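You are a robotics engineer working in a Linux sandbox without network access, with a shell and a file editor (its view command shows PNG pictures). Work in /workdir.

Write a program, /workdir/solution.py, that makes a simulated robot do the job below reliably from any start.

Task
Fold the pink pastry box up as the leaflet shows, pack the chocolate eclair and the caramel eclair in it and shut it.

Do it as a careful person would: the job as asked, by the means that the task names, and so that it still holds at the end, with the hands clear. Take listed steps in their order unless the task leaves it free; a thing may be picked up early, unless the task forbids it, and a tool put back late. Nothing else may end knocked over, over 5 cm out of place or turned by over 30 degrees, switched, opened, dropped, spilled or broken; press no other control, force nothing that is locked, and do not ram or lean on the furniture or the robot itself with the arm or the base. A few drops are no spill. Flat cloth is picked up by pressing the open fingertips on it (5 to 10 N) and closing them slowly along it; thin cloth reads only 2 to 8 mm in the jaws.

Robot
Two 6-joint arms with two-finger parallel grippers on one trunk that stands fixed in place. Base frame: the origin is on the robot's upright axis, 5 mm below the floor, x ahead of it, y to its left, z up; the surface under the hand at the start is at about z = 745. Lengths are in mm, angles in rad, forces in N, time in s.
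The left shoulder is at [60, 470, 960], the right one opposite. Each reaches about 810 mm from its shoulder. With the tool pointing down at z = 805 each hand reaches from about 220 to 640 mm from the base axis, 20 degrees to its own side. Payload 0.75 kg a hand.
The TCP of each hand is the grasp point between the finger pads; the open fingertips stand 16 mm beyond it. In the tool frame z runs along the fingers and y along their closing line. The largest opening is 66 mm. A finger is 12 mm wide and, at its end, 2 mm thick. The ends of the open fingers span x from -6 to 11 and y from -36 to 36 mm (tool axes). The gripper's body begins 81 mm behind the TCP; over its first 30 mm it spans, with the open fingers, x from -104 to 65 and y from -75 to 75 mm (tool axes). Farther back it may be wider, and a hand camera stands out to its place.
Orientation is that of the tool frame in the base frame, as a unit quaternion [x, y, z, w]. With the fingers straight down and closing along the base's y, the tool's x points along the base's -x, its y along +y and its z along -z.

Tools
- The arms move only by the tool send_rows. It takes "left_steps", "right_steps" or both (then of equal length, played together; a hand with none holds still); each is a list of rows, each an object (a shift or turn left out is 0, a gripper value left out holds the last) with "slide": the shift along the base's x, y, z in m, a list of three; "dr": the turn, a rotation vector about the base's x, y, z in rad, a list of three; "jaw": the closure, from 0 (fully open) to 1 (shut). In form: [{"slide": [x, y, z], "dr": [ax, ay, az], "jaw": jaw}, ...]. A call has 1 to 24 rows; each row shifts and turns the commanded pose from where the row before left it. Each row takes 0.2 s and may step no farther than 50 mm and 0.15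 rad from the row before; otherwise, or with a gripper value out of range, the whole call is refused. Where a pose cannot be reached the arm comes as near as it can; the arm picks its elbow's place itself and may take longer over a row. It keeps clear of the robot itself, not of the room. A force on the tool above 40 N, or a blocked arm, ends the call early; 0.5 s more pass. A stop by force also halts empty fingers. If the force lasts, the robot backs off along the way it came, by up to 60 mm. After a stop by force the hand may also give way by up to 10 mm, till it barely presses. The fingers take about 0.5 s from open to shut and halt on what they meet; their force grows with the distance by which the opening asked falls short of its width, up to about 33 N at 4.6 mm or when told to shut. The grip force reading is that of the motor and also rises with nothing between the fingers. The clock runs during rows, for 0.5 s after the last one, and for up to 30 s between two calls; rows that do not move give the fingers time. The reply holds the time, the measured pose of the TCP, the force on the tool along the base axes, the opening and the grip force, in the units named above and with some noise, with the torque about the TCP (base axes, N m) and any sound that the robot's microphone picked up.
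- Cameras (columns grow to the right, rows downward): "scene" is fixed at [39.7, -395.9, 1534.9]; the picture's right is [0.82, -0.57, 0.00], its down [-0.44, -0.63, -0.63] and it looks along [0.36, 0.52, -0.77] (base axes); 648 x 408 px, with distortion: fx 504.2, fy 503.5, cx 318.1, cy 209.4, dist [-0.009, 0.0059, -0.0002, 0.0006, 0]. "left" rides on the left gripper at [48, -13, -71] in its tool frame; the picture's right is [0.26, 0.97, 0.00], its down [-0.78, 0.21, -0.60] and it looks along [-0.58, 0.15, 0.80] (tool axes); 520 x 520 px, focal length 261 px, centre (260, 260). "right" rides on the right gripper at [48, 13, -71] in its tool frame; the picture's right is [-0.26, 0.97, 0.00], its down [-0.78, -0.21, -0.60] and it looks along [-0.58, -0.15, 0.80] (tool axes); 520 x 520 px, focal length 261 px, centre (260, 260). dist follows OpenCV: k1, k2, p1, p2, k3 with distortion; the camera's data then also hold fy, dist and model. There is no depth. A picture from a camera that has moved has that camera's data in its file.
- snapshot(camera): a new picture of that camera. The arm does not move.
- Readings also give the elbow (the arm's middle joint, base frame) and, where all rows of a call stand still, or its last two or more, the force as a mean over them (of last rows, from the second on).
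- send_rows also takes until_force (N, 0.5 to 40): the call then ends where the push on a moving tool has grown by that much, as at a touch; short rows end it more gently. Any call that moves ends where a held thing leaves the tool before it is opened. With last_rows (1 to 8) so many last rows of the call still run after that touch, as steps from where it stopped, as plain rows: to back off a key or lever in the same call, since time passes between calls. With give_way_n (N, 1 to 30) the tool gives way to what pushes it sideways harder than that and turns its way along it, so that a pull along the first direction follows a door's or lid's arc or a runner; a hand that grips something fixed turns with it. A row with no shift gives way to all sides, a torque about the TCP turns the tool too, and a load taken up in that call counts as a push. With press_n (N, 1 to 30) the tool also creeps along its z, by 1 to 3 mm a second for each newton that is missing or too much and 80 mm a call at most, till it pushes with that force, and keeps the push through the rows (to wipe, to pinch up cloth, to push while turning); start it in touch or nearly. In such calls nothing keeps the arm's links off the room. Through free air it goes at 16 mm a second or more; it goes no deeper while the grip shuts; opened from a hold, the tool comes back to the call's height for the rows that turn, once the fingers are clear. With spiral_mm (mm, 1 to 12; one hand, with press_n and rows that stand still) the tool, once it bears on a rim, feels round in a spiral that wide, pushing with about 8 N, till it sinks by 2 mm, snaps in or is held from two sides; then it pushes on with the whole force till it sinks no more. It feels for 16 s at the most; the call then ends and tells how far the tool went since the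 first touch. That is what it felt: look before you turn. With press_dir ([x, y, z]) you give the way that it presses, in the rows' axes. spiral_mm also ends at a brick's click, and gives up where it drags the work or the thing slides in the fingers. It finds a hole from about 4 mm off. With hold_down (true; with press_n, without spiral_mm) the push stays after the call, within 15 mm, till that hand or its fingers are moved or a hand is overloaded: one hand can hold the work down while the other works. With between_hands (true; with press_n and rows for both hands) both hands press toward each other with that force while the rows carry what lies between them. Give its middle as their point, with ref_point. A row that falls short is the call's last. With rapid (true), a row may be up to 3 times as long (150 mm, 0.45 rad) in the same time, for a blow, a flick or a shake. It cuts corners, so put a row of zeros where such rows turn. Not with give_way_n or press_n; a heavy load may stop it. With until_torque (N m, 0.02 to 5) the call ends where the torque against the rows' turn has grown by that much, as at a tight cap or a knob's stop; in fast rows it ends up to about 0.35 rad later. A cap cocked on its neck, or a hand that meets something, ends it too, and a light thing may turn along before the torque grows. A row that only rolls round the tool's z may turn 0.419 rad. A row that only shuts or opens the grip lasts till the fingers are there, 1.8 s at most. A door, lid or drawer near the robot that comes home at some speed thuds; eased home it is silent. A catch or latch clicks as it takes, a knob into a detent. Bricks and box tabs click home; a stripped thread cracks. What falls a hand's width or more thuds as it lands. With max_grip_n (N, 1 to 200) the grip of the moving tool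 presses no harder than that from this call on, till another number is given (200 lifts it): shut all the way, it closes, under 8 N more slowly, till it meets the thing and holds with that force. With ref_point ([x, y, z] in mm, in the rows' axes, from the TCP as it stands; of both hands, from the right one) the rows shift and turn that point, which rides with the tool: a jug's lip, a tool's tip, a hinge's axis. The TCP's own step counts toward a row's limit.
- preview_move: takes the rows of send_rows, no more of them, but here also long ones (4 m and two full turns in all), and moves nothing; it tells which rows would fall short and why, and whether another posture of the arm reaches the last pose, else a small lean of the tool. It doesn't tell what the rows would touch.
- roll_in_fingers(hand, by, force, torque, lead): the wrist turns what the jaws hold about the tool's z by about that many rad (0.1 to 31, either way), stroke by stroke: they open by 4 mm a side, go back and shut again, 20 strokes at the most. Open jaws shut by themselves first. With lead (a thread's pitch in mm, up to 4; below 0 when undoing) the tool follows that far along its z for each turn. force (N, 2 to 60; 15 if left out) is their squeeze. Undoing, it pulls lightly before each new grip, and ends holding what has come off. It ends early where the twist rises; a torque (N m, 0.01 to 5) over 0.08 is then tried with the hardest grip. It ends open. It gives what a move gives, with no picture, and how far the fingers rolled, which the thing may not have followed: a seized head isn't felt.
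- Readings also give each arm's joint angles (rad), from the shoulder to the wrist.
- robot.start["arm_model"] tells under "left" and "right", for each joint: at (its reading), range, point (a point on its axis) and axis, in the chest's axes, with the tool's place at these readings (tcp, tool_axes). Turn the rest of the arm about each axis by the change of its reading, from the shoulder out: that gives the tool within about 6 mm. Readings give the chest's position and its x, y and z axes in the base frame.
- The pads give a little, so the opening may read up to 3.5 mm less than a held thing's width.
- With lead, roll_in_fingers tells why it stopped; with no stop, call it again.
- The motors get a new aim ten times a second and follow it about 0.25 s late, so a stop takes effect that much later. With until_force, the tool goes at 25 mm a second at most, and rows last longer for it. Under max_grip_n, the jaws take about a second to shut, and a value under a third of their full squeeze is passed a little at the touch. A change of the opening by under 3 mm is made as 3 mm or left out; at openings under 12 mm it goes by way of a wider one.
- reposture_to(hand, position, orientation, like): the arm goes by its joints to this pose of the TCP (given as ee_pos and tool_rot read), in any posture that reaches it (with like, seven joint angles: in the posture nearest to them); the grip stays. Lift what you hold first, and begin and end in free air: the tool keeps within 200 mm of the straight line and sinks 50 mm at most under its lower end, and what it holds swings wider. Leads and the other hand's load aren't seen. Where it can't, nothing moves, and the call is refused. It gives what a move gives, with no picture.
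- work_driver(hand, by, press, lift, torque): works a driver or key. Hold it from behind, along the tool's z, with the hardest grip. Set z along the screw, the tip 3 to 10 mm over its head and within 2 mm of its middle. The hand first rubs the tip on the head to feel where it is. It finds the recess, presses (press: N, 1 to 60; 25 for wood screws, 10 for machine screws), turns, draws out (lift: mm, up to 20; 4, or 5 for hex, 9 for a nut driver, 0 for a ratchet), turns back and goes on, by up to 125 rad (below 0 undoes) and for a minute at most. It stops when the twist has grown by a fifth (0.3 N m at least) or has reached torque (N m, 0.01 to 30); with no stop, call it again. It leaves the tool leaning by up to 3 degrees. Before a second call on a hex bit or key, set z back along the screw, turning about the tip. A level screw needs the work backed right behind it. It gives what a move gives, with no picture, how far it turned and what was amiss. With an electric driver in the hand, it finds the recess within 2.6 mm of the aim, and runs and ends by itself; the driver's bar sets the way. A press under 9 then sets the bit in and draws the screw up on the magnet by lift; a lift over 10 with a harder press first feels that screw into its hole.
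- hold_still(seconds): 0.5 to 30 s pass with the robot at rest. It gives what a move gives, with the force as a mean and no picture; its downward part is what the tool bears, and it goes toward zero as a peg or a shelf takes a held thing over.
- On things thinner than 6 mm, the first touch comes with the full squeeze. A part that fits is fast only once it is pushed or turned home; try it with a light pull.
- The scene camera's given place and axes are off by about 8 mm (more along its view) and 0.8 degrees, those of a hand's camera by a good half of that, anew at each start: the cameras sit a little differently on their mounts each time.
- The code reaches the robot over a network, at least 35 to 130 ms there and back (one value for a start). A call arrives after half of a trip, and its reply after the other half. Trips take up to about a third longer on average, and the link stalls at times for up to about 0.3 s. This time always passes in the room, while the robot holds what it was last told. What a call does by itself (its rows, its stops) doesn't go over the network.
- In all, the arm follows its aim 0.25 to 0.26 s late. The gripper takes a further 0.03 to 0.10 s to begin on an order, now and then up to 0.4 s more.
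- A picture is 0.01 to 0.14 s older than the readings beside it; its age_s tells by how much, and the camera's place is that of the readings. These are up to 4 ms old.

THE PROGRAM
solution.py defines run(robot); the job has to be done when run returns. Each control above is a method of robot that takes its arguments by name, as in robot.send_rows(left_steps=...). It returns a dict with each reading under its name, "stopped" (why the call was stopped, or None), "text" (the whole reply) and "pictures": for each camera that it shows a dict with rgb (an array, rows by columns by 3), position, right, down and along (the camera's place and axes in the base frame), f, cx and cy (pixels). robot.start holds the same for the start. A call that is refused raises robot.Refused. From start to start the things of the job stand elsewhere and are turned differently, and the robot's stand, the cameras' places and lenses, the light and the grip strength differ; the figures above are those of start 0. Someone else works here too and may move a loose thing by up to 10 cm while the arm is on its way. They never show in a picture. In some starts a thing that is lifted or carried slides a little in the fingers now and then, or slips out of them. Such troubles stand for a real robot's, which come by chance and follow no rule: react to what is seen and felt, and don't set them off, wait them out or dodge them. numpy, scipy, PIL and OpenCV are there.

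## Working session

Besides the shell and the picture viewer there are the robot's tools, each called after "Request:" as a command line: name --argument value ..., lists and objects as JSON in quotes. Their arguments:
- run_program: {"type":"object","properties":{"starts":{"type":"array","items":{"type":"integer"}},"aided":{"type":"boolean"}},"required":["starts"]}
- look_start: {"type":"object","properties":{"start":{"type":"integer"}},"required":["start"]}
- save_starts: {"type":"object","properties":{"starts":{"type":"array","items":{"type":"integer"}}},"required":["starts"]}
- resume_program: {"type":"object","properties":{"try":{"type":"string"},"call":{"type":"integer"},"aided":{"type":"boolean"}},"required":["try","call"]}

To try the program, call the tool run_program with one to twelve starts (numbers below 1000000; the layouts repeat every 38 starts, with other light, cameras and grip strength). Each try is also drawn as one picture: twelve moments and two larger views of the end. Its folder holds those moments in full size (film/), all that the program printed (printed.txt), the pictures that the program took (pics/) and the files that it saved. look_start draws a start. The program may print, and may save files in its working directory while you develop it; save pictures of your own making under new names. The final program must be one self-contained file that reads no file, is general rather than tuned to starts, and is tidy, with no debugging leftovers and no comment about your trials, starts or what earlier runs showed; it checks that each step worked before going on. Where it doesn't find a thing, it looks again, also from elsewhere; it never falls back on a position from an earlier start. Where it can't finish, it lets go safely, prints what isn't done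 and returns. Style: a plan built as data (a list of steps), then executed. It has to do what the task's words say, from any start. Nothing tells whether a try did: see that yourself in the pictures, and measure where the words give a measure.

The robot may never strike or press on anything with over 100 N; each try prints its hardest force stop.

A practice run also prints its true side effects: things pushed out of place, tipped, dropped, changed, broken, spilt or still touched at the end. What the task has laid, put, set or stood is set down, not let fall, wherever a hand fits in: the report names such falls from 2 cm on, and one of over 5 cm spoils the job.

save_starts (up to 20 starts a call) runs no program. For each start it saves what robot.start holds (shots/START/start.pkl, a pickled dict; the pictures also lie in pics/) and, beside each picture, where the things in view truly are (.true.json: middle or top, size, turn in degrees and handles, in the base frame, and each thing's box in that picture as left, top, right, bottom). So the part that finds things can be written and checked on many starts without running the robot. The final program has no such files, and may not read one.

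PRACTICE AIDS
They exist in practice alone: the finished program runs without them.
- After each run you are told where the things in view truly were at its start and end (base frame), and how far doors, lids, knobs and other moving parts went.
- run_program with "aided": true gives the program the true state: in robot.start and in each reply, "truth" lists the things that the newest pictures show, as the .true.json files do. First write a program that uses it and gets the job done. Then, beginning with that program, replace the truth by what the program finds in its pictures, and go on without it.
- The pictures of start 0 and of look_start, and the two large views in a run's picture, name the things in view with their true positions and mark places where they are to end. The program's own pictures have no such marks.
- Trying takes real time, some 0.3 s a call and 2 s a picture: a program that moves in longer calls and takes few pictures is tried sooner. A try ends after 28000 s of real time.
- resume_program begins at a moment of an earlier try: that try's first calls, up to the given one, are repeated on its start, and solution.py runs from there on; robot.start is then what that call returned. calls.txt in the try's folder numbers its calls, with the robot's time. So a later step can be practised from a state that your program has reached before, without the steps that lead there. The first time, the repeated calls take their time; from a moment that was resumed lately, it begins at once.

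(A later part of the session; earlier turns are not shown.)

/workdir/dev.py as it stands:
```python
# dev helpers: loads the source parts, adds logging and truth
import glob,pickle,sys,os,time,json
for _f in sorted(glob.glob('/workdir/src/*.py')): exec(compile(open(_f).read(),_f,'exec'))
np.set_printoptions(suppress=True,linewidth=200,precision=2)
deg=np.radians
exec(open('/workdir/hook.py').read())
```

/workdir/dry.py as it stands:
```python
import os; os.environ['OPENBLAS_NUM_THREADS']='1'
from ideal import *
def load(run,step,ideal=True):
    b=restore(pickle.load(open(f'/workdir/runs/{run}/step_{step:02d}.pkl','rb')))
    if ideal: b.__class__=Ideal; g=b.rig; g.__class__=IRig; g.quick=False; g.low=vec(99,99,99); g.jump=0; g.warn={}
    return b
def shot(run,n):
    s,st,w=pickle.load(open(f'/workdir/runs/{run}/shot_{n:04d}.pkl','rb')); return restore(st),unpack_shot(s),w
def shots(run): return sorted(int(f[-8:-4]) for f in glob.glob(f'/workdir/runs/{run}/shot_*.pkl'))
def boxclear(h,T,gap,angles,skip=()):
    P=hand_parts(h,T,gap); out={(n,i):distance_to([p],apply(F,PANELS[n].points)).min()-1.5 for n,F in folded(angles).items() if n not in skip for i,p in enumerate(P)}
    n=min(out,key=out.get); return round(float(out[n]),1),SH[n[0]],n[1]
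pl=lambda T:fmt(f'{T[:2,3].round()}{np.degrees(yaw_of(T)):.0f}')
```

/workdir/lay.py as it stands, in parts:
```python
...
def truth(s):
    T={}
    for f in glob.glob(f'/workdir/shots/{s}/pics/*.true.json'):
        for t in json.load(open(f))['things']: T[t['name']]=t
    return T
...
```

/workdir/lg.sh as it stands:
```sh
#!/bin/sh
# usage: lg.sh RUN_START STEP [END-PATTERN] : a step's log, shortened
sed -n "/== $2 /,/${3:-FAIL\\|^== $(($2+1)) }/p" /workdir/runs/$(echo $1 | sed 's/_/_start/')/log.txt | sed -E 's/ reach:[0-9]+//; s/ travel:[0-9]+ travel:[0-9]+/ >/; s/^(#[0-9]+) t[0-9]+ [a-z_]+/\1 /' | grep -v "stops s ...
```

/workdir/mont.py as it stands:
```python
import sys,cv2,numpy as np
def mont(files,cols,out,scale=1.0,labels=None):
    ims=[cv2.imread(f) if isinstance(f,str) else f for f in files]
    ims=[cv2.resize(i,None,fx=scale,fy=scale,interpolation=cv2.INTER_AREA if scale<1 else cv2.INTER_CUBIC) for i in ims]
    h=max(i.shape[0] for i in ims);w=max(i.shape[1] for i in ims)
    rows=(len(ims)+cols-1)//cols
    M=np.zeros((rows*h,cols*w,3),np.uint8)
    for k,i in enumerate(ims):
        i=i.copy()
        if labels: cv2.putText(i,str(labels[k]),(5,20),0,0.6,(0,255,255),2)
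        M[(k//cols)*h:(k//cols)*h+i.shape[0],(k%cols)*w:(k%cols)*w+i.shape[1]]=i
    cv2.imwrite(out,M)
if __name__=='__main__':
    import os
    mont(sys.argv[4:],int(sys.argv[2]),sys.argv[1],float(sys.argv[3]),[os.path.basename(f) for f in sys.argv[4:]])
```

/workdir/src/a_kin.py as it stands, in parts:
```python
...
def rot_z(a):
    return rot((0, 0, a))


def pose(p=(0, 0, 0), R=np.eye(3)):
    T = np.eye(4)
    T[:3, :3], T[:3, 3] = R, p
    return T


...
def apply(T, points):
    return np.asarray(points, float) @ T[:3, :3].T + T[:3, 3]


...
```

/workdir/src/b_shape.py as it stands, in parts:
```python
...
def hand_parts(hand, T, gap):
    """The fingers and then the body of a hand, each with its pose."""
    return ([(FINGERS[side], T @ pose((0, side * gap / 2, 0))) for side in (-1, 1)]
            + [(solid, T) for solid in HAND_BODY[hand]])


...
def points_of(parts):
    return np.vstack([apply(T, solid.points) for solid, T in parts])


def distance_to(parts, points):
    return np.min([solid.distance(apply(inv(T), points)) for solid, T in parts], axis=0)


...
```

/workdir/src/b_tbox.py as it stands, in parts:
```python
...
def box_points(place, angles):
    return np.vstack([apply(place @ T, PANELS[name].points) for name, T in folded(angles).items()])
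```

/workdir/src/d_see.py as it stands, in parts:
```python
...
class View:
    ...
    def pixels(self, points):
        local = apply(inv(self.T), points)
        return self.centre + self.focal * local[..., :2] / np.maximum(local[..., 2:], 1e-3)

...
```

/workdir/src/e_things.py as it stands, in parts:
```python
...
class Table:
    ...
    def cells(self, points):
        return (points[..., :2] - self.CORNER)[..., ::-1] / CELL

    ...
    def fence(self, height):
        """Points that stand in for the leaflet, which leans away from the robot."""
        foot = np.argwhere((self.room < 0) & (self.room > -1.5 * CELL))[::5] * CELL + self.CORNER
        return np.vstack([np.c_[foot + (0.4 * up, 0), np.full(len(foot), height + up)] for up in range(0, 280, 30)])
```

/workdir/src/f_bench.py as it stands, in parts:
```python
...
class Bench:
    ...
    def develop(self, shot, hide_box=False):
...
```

```bash
cd /workdir && cat > t1.py <<'E'
from dry import *
from mont import mont
from lay import truth
ims=[]
for run,s in(('061_start58',20),('061_start39',1)):
    n=shots(run)[-3]; b,sh,w=shot(run,n); b.table=load(run,5).table; v=b.develop(sh); im=sh[1]['rgb'][...,::-1].copy()
    F=b.table.fence(b.height)
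    for p in v.pixels(F): cv2.circle(im,tuple(p.astype(int).tolist()),1,(0,255,0),-1)
    ims.append(im); t=b.table
    m=np.dstack([(t.inland>0)*200,(t.inland>0)*200,(t.room<0)*255+(t.inland>0)*200]).astype(np.uint8)
    for h in HANDS:
        for p in t.cells(points_of(hand_parts(h,b.rig.tip(h),0))).astype(int): m[p[1],p[0]]=(255,0,0)
        print(run,h,b.rig.tip(h)[:3,3],distance_to(hand_parts(h,b.rig.tip(h),0),F).min())
    for p in t.cells(box_points(b.place,b.angles)).astype(int): m[p[1],p[0]]=(150,100,255)
    for k,x in truth(s).items():
        if 'leaflet' in k:
            print(x); w,h=np.array(x['size'][:2])/2; cv2.polylines(m,[t.cells(apply(pose(x['centre'],rot_z(deg(x['yaw']))),[(-w,-h,0),(w,-h,0),(w,h,0),(-w,h,0)])).astype(np.int32)],True,(0,255,0))
    ims.append(cv2.resize(m[::-1,::-1],None,fx=2,fy=2))
mont(ims,2,'v/a.png')
E
python t1.py; ./lg.sh 061_58 6 | tail -9
```

```text
061_start58 left [473.06 188.06 848.51] 190.64801549884356
061_start58 right [ 478.99 -119.78  802.9 ] -19.624162258606702
061_start39 left [318.28 290.76 990.83] 148.87185038978976
061_start39 right [337.23  -2.58 753.19] 286.72524488817953
{'name': 'leaflet', 'centre': [593.0, 432.0, 875.0], 'size': [420.0, 193.0, 265.0], 'yaw': -52.0, 'tilt': 0, 'foot_top_z': [743.0, 1008.0], 'box': [170, 131, 520, 495]}
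#161 :92 | l[-85 -12 90] e[0.3 -4.4 4.5] F[-0 -7 6] g2.2 r[19 12 27] e[-0.9 0.2 1.5] F[5 -2 21] g0.0 rbe=-25 lbe=-25 lid=-45
#162 :93 | l[-85 -12 88] e[0 -4.9 2] F[0 -7 4] g2.2 r[19 10 24] e[-0.9 -1 -1] F[3 -1 20] g0.0 B=151 rbe=-39 lbe=-39 lid=-49
#163 :94 | l[-85 59 114] e[0.1 -2.2 0] F[-1 -5 4] g2.2 r[21 49 48] e[0.7 -0.1 -0.2] F[5 -8 3] g0.0 box[330 63 -93 3] d[-4 -17] B=96 rbe=-17 lo=3 lbe=-17 lid=-24 lw=9
#164 :97 | l[-85 60 114] e[-0.5 -1 -0.2] F[-0 -4 4] g2.2 r[169 77 67] e[-0.6 -1.7 -1.2] F[-3 10 -5] g0.0 box[342 59 -85 1] d[1 -5] lo=1 lw=1
#165 :99 check_grip:81 | r[171 76 67] e[0.7 -2.9 -1.2] F[-2 5 -2] g0.0
#166 :101 | l[-85 76 114] e[-0.5 -1 1.4] F[-1 -6 3] g2.2 box[396 48 -87 1] d[2 1] B=86
#167 :102 | l[-85 77 113] e[-0.1 -0.1 0.5] F[-0 -3 3] g40.0
#168 :103 | l[-140 76 113] e[-0 -1.2 0.9] F[2 6 -5] g40.0
FAIL Failure('the right hand finds no clear way to [320 -210 990]') ['raise_back:104', 'look:175', 'stand_by:97', 'travel:60', 'travel:239']
```

View /workdir/v/a.png

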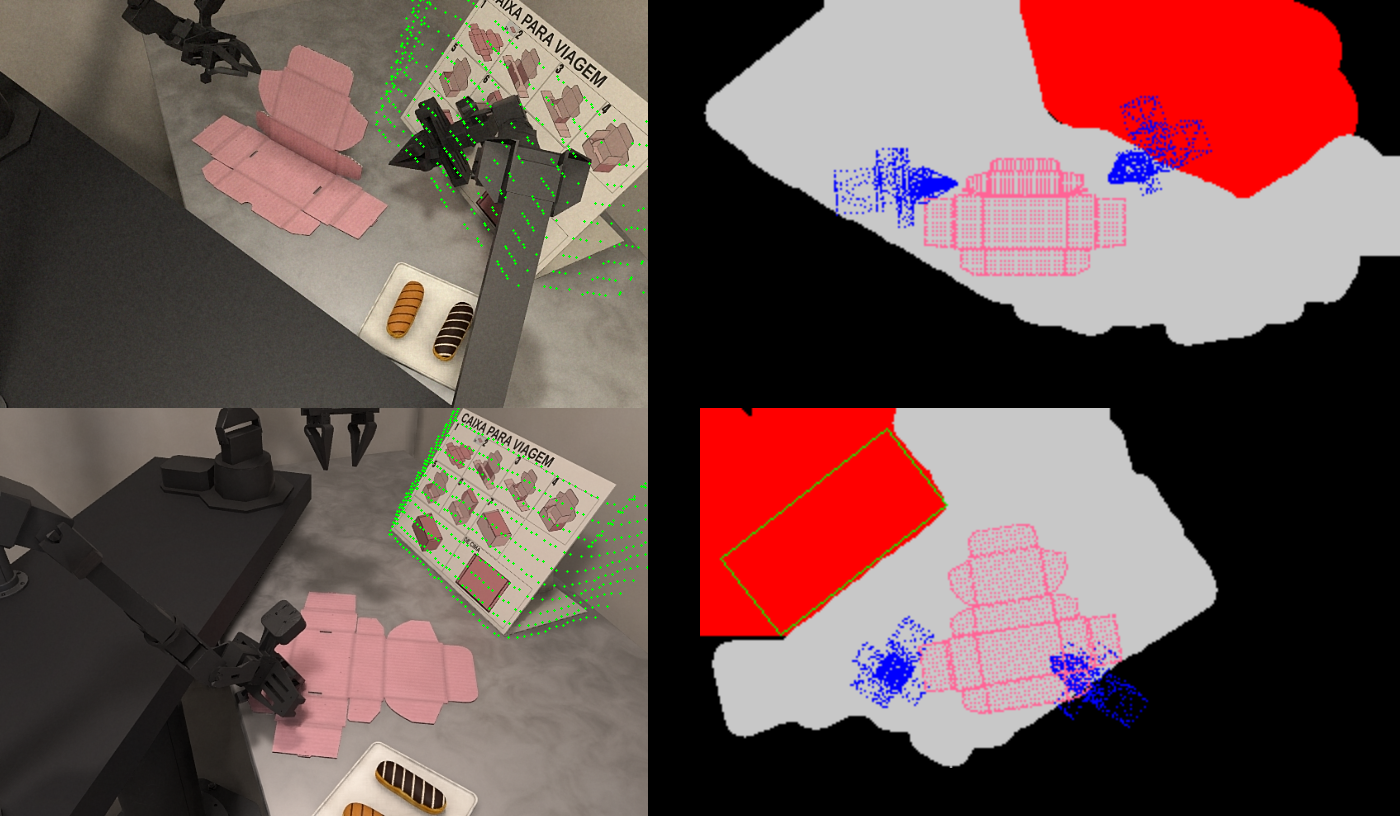

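```bash
cd /workdir && ls && wc -l src/*.py
```

```text
__pycache__
a0.txt
a1.txt
arr.py
arr2.py
cal.pkl
calls.py
dev.py
dev0.py
dry.py
ed.py
f1.txt
f2.txt
fake.py
feas.py
film.py
fing.pkl
fing.py
flat.pkl
flat.py
flat2.py
hook.py
ideal.py
ids.pkl
jq.py
last.sh
lay.py
lg.sh
mkcal.py
mont.py
old
pics
prims.py
rect.py
runs
shots
solution.py
src
start0
stub.sh
sumr.sh
t1.py
top.py
trayset.pkl
trayset.py
v
   240 src/a_kin.py
    57 src/b_shape.py
    57 src/b_tbox.py
   239 src/c_rig.py
   233 src/d_see.py
   110 src/e_things.py
   220 src/f_bench.py
   179 src/g_hands.py
   183 src/h_arrange.py
   322 src/i_fold.py
   106 src/j_pack.py
    59 src/k_plan.py
  2005 total
```

```bash
cd /workdir && cat src/i_fold.py
```

```text
# ---------------------------------------------------------------- folding

class Folder(Arranger):
    """The folds of the leaflet. Card springs back by about two fifths, so each crease is folded well past its place."""

    def require(self, name, low, high):
        if not low <= self.angles[name] <= high:
            raise Failure(f"the {name} crease stands at {self.angles[name]:.0f} degrees")

    def pry(self, hand, crease, y, length, push, lift, angle, aside=0, later=()):
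        """Raises a flat panel by friction: one finger pushes on its cut edge and rises on an arc."""
        out, R = vec(-SIDE[hand], 0, 0), inward(hand, 12, FRONTWARD)

        def key(radius, z, force=(0, 0, 0)):
            return finger_at(out * (crease + radius) + (0, y, z), R, out, OPEN, force)

        def arc(angles):
            return [key(length * cos(a), level + length * sin(a), (0, aside, 0) - push * (out * cos(a) + UP * sin(a))
                        + lift * min(1, 0.3 + a / 20) * (UP * cos(a) - out * sin(a))) for a in angles]

        self.reach(hand, key(length + 8, 70).T, OPEN, later)
        self.look(hand)
        self.reach(hand, key(length + 8, 20).T, OPEN, later)
        self.go(hand, key(length + 7, 7), key(length + 5, 0, -2 * UP), speed=35)
        level = self.sinking(hand)
        self.go(hand, key(length, level, (0, aside, -2) - push * out), speed=10)
        self.go(hand, *arc(np.degrees(vec(2, 4, 6, 8) / length)), speed=10)
        if angle:
            self.go(hand, *arc(np.arange(np.degrees(12 / length), angle + 1, 4)), speed=40)
        self.go(hand, key(length + 8, 1 + 0.6 * max(8, length * sin(angle))), speed=30, rows=3)

    def pry_up(self, name, *how):
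        """Pries until the panel's edge stays high enough for a finger to slip under it."""
        crease, y, length, push, *rest = how
        for more in (0, 2, 4):
            if self.angles[name] > 12:
                return
            self.pry(LEFT, crease, y, length, push + more, *rest)
            self.expect(12, {name: 14})
            self.shift(LEFT, (-10, 0, 60), speed=100)
            self.look(LEFT)
        self.require(name, 12, 70)

    def grip_wing(self):
        """Takes the lid by its left wing."""
        later = [Key(self.wing_grip(back, 0, 45 - 0.4 * back)) for back in range(20, 141, 20)]
        if self.angles["back"] < 15:
            if self.angles["left wing"] <= 12:
                self.pin_down(RIGHT, 45, 155, tool(150, 42, (1, -1, 0)))
                self.pry_up("left wing", 71.9, 165, 45.8, 9, 3, 45)
            self.pin_down(RIGHT, 60, -22, tool(140, 50, (1, -1, 0)))
            self.look(LEFT)
            R = inward(LEFT, 50, FRONTWARD)
            first, *under = (finger_at(vec(x, 165, z), R, -UP, 40) for x, z in ((-135, 22), (-125, 7), (-92, 5)))
            self.reach(LEFT, first.T, 40, later)
            self.go(LEFT, *under)
            self.angles["left wing"] = 45
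        else:
            self.pin_down(RIGHT, 60, -22, tool(140, 50, (1, -1, 0)))
            self.reach(LEFT, self.wing_grip() @ pose((0, 0, -50)), 40, later)
            self.go(LEFT, Key(self.wing_grip()))
        self.go(LEFT, Key(self.wing_grip(), 0), rows=6)
        self.check_grip(LEFT, "wing")

    def wing_grip(self, *angles):
        """The left hand's pose on the wing, for angles of the back wall, the lid and the wing."""
        return self.frame("left wing", **dict(zip(("back", "lid", "left wing"), angles))) @ pose((-85, 168, CARD / 2), inward(LEFT, 90, FRONTWARD))

    def raise_back(self):
        """Rolls the lid over the floor, presses the back wall down on it and bends the lid out of the way."""
        def pressing(angle, off, force=(0, 0, 0), R=tool(205, 38, FRONTWARD)):
            return at(apply(self.frame("back", back=angle), (20, 98, -off)), R, None, force)

        self.grip_wing()
        start = vec(*(self.angles[name] for name in ("back", "lid", "left wing")))
        self.expect(30, {"back": 60, "lid": 0, "left wing": 10})
        self.go(LEFT, *(Key(self.wing_grip(*angles)) for angles in np.linspace(start, (110, 0, -12), 12)), Key(self.wing_grip(120, 0, -12)))
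        self.check_grip(LEFT, "wing")
        self.holding[RIGHT], T = None, self.here(RIGHT)
        self.go(RIGHT, Key(T), Key(pose(10 * UP) @ T), at((150, -10, 40), T[:3, :3]), at((175, -5, 70), T[:3, :3]), speed=120)
        self.go(LEFT, Key(self.wing_grip(130, 0, -12), None, -UP), Key(self.wing_grip(140, 0, -12), None, -2 * UP))
        self.angles["back"] = 135
        self.reach(RIGHT, pose((130, 30, 110), tool(205, 38, FRONTWARD)), 0, [pressing(155, 3), pressing(100, 4, R=tool(210, 55, FRONTWARD))])
        self.angles["back"] = 80
        self.go(RIGHT, pressing(135, 25), pressing(136, 3), speed=80)
        self.together({RIGHT: [pressing(angle, 3, (0, -4, -force)) for angle, force in ((143, 8), (149, 13), (155, 16))],
                       LEFT: [Key(self.wing_grip(*angles)) for angles in ((143, -5, -12), (149, -28, -10), (155, -56, -4))]}, 40)
        for force in (20, 24):
            if self.sinking(RIGHT) > 2:
                self.go(RIGHT, pressing(155, 3, (0, -3, -force)), rows=4)
        self.rig.wait(4.6)
        self.together({RIGHT: [pressing(145, 3, (0, -3, -8)), pressing(135, 3, (0, -2, -3)),
                               pressing(120, 4, (0, -1, -1), tool(210, 45, FRONTWARD)), pressing(100, 4, R=tool(210, 55, FRONTWARD))],
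                       LEFT: [Key(self.wing_grip(back, lid, 0)) for back, lid in ((145, -38), (135, -30), (120, -28), (100, -28))]}, 50)
        self.shift(RIGHT, (150, 30, 20), speed=120)
        self.expect(12, {"back": 85, "lid": -24, "left wing": 8, "right wing": 0, "left back ear": -15, "right back ear": -15})
        self.check_grip(LEFT, "wing")
        self.place = self.places["walls"]
        self.go(LEFT, Key(self.wing_grip(90, -26, 5)))
        self.shift(LEFT, gap=40)
        self.shift(LEFT, (-55, 0, 0))
        self.look(*HANDS, spread=10, anew=True)
        self.require("back", 70, 100)

    def raise_front(self):
        """Slips a finger under the front wall by way of its ear, rolls the wall up and keeps hold of it."""
        R = inward(LEFT, 55, FRONTWARD)

        def rolled(angle):
            radius = np.interp(angle, (20, 90), (38, 33))
            axes = inward(LEFT, np.interp(angle, (10, 90), (55, 45)), FRONTWARD) @ rot_z(np.interp(angle, (10, 90), (0, -np.pi / 2)))
            normal = vec(0, sin(angle), cos(angle))
            return finger_at(apply(self.frame("front", front=angle), (-62, -51.5 - radius, 0)), axes, -normal, 40, 4 * normal)

        self.pin_down(RIGHT, 30, -15, rolled_tool(170, 41, -90))
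        if self.angles["front"] < 15:
            self.pry_up("left front ear", 80, -72, 47.3, 7, 1.5, 46, 1)
            self.reach(LEFT, finger_at(vec(-140, -88, 20), R, -UP, 40).T, 40, [rolled(20), rolled(90)])
            self.go(LEFT, *(finger_at(vec(x, -88, z), R, -UP, 40) for x, z in ((-132, 6), (-92, 5))))
            self.go(LEFT, finger_at(vec(-84, -88, 7), R, -UP, 40, (1, 0, 1.5)), finger_at(vec(-66, -88, 9), R, -UP, 40, (2, 0, 3)), speed=30)
        else:
            entry = rolled(max(self.angles["front"] - 15, 10))
            self.reach(LEFT, pose((-80, 0, 0)) @ entry.T, 40, [entry, rolled(90)])
            self.go(LEFT, Key(entry.T))
        start = max(self.angles["front"], 20)
        self.expect(25, {"front": 45, "left front ear": 10})
        self.go(LEFT, *(rolled(angle) for angle in np.linspace(start, 90, 8)), speed=50)
        self.go(LEFT, at((-62, -51.5, 34.5), rolled(90).T[:3, :3], 0, (0, 2, 0)), rows=6)
        self.holding[LEFT] = "front"
        self.shift(LEFT, force=-6 * UP, rows=3)
        self.check_grip(LEFT, "front wall")
        self.let_go(RIGHT)
        self.expect(6, {"front": 88})
        self.look(RIGHT, anew=True)
        self.require("front", 75, 100)

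    def steady(self, hand):
        """Has the other hand hold the front wall, and frees this one."""
        other = OTHER[hand]
        if self.holding[other] != "front" or self.holding[hand]:
            self.hold_front(other, 15 if self.angles[other + " outer"] > 60 else 24)
            self.let_go(hand)
            self.expect(6, {"front": 88})
            self.look(hand, anew=True)

    def fold_ear(self, hand, wall):
        """Sweeps an ear round with the shut fingers."""
        s, name = -SIDE[hand], f"{hand} {wall} ear"
        R = inward(hand, 42, (s, 0.5, -1)) if wall == "front" else tool(90 + 73 * s, 51, (0, 1, 0))

        def pushing(angle, force=0):
            angles = {**self.angles, name: angle}
            return Key(touching(name, angles, (s * 114, 84 if wall == "back" else -84), R), 0, force * folded(angles)[name][:3, 2])

        self.steady(hand)
        start = self.angles[name]
        ready = pushing(start - 12).T
        self.reach(hand, ready @ pose((0, 0, -60)), 0, [pushing(60), pushing(150)])
        self.go(hand, Key(ready), *(pushing(angle, 1.5) for angle in np.linspace(start + 15, 150, 10)))
        self.rig.wait(3)
        self.go(hand, *(pushing(angle) for angle in np.linspace(135, 60, 6)), speed=80)
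        self.draw_back(hand, 35)
        self.expect(12, {name: 80, wall: self.angles[wall]})
        self.look(hand, anew=True)
        self.require(name, 55, 105)

    def straighten_back(self, hand):
        """Pushes the back wall upright again by a wing; folding its ears makes it lean out."""
        R = inward(hand, 60, FRONTWARD)
        self.steady(hand)
        for beyond in (102, 108, 114):
            if self.angles["back"] > 84:
                break
            keys = [at(apply(self.frame(hand + " wing", back=angle), (-SIDE[hand] * 105, 168, -4)), R)
                    for angle in np.linspace(self.angles["back"] - 8, beyond, 6)]
            self.reach(hand, keys[0].T @ pose((0, 0, -40)), 0)
            self.go(hand, *keys)
            self.go(hand, *keys[4:1:-1])
            self.draw_back(hand, 45)
            self.expect(8, {"back": 85, "lid": self.angles["lid"], hand + " wing": self.angles[hand + " wing"]})
            self.look(hand, anew=True)
        self.require("back", 78, 97)

    def side_keys(self, hand, y, *stations):
        """A station: the finger (1 outer, -1 inner), its way out and up, the tilt, the opening, the push out and up."""
        out = vec(-SIDE[hand], 0, 0)
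        return [finger_at(out * x + (0, y, z), rot((np.interp(x, (90, 150), (0.38, 0)), 0, 0)) @ inward(hand, tilt, FRONTWARD),
                          finger * out, gap, outward * out + upward * UP) for finger, x, z, tilt, gap, outward, upward in stations]

    def raise_side(self, hand):
        """Lifts a side's far edge, gets a finger under it and rolls the outer wall upright."""
        def rolling(outer, inner=38):
            a = outer + inner
            return (1, 83.2 + 62 * cos(outer) + 20 * cos(a) + 2 * sin(a), 1.5 + 62 * sin(outer) + 20 * sin(a) - 2 * cos(a),
                    55, 50, -2 * sin(a), 2 * cos(a))

        def run(*stations, speed):
            self.go(hand, *self.side_keys(hand, -24, *stations), speed=speed)

        self.pry(hand, 144, -24, 54.1, 8, 2.3, 0, later=self.side_keys(hand, -15, rolling(15), rolling(90), (-1, 79, 16, 0, 0, 0, 0)))
        run((1, 205, 7, 25, 66, 0, 0), speed=50)
        run((1, 203, 0, 25, 66, 0, -2), speed=30)
        level = self.sinking(hand)
        run((1, 197.5, level, 25, 66, -7, -1), speed=10)
        run((1, 197, level + 8, 25, 66, -7, 1.5), speed=12)
        self.expect(30, {hand + " outer": 30, hand + " top": 20, hand + " inner": 20})
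        run((1, 195, 20, 34, 66, -6, 2), (1, 187, 38, 50, 66, -3, 2), (1, 165, 45, 55, 58, -2, 1.5), speed=30)
        self.go(hand, *self.side_keys(hand, -15, *(rolling(angle) for angle in range(30, 91, 15))), speed=50)

    def fold_side(self, hand):
        """Rolls a side over the ears, squeezes it together and pushes its tab into the slot in the floor."""
        def run(*stations, rows=1):
            self.go(hand, *self.side_keys(hand, -15, *stations), speed=50, rows=rows)

        self.steady(hand)
        self.raise_side(hand)
        run((1, 56, 77, 50, 40, -1, -3))
        run((1, 50, 77, 35, 0, -1, -2.5), (-1, 44, 77, 10, 0, -1, -2.5))
        run((-1, 44, 77, 10, 60, -1, -2.5))
        run((-1, 40, 60, 10, 60, 0, -2.5), (-1, 45, 42, 8, 50, 1, -2.5), (-1, 56, 27, 4, 35, 1.5, -2), rows=10)
        run((-1, 60, 18, 2, 30, 2, -1), (-1, 63, 15, 2, 24, 2, -1), rows=4)
        self.rig.sounds.clear()
        run((-1, 79, 16, 0, 0, 0, 0), rows=5)
        self.expect(30, {hand + " outer": 60, hand + " top": 50, hand + " inner": 55})
        self.check_grip(hand, "side wall", 3)
        self.rig.grip(hand, 0, 9)
        self.rig.wait(0.6)
        self.shift(hand, -2 * UP, force=-16 * UP, rows=4)
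        self.shift(hand, -3 * UP, force=-18 * UP, rows=6)
        self.shift(hand, 2 * UP)
        self.rig.grip(hand, 30, 200)
        self.shift(hand, (0, -15, 65))
        self.expect(8, {hand + " outer": 90, hand + " top": 90, hand + " inner": 90})
        ridge, R = vec(-SIDE[hand] * 78, -5, 60), self.here(hand)[:3, :3]
        self.go(hand, at(ridge + 15 * UP, R, 0))
        self.go(hand, at(ridge + 2 * UP, R), at(ridge, R, 0, -8 * UP), speed=30)
        self.go(hand, at(ridge, R), at(ridge + (0, -10, 30), R))
        self.expect(4, {"back": 89, "front": 89, f"{hand} front ear": 90, f"{hand} back ear": 90})
        self.look(hand, anew=True)
        self.require(hand + " outer", 82, 98)
        self.locked.add(hand)
        for name in ("front", "back", *(f"{hand} {part}" for part in ("front ear", "back ear", "outer", "top", "inner"))):
            self.angles[name] = 90
            self.doubts.pop(name, None)

    def twist(self, hand, name, spot, pointing, camera_side, angle):
        """Pinches a panel of the lid near its free edge and turns it about its crease."""
        def key(a, gap=0):
            return Key(self.frame(name, **{name: a}) @ pose((*spot, CARD / 2), axes_from((*pointing, 0), (*camera_side, 0))), gap)

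        start, rest = self.angles[name], 0.56 * angle
        self.reach(hand, key(start).T @ pose((0, 0, -45)), 30, [key(a) for a in np.linspace(start, angle, 5)])
        self.go(hand, key(start, 30), key(start))
        self.check_grip(hand, name)
        self.expect(15, {name: rest})
        self.go(hand, *(key(a) for a in np.linspace(start, angle, 13)), speed=80)
        self.rig.wait(3)
        self.go(hand, *(key(a) for a in np.linspace(angle, rest, 6)), key(rest, 20), speed=80)
        self.draw_back(hand, 40)
        self.look(hand, anew=True)

    def present_lid(self, hand, place):
        """Has the other hand hold the lid with the box at one of its places, and frees this one."""
        if not any(self.holding.values()) and np.abs(difference(self.place, self.places[place]) * WEIGHTS).max() > 35:
            self.bring(self.places[place])
        self.hold_lid(OTHER[hand])
        self.let_go(hand)
        self.stand_by(hand)
        self.carry(OTHER[hand], self.places[place])
        self.look(hand, spread=8, anew=True)

    def fold_wing(self, hand):
        s, name = -SIDE[hand], hand + " wing"
        self.present_lid(hand, "wings")
        if self.angles[name] < 55:
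            self.twist(hand, name, (s * 105, 174), (-s * sin(25), -cos(25)), (s, 0), 128)
        self.require(name, 55, 125)
        self.hold_lid(hand)
        self.rig.wait(2)

    def fold_flap(self):
        self.present_lid(RIGHT, "lid")
        self.twist(RIGHT, "flap", (25, 242), (-cos(63), -sin(63)), (0, -1), 110)
        self.require("flap", 45, 85)

    def swing_lid(self):
        """Brings the lid down with the fingers astride its front corner, which keeps the flap bent to pass inside the front wall."""
        def astride(lid, flap, out, slant, gap, force):
            R = axes_from((-cos(38), -sin(38) * cos(slant), sin(38) * sin(slant)), (-1, 0, 0))
            return Key(self.frame("lid", lid=lid) @ touching("flap", {"flap": flap}, (5, 206.1 + out), R, gap, np.sign(R[2, 1])), gap, -force * UP)

        if not self.holding[LEFT]:
            self.present_lid(RIGHT, "lid")
        lid, held = self.angles["lid"], inv(self.frame("lid")) @ self.here(LEFT)
        self.reach(RIGHT, astride(lid, 35, 42, 5, 54, 0).T, 54, [astride(a, 114, 35, 36, 45, 0) for a in (5, 70)])
        self.go(RIGHT, *(astride(lid, flap, 36, slant, 54, force) for flap, slant, force in ((55, 5, 0), (70, 10, 2), (85, 18, 2.5), (100, 28, 2.5))), speed=40)
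        self.together({RIGHT: [astride(a, 100, 36, 28, 54, 2) for a in (-4, 5)], LEFT: [Key(self.frame("lid", lid=a) @ held) for a in (-4, 5)]}, 40)
        self.expect(8, {"lid": 5, "flap": 100})
        self.let_go(LEFT)
        self.go(LEFT, at((-160, -20, 150), tool(10, 62, UP)))
        self.glance()
        for lid in (15, 30, 45, 55, 62, 70):
            self.go(RIGHT, *(astride(a, 114, 35, 36, 45, 2.5) for a in (lid - 6, lid)), speed=50)
            self.expect(20, {"lid": 0.6 * lid, "flap": 70})
            if self.rig.lag(RIGHT) > 10:
                raise Failure("the lid jams")
        self.shift(RIGHT, (0, -3, 50))
        self.expect(12, {"lid": 66, "flap": 100})
        self.look(LEFT)
        self.require("lid", 55, 95)

    def press_lid(self):
        R = inward(RIGHT, 35, UP)
        self.reach(RIGHT, pose((0, -30, 120), R), 0)
        self.go(RIGHT, *(at((0, -30, z), R, 0, -force * UP) for z, force in ((85, 4), (60, 4), (60, 12))), speed=25)
        self.rig.wait(3)
        self.go(RIGHT, at((0, -30, 60), R), at((0, -30, 110), R))
        self.expect(6, {"lid": 90, "flap": 90, "left wing": 95, "right wing": 95})
        self.look(RIGHT, LEFT, anew=True)
        self.require("lid", 86, 96)
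```

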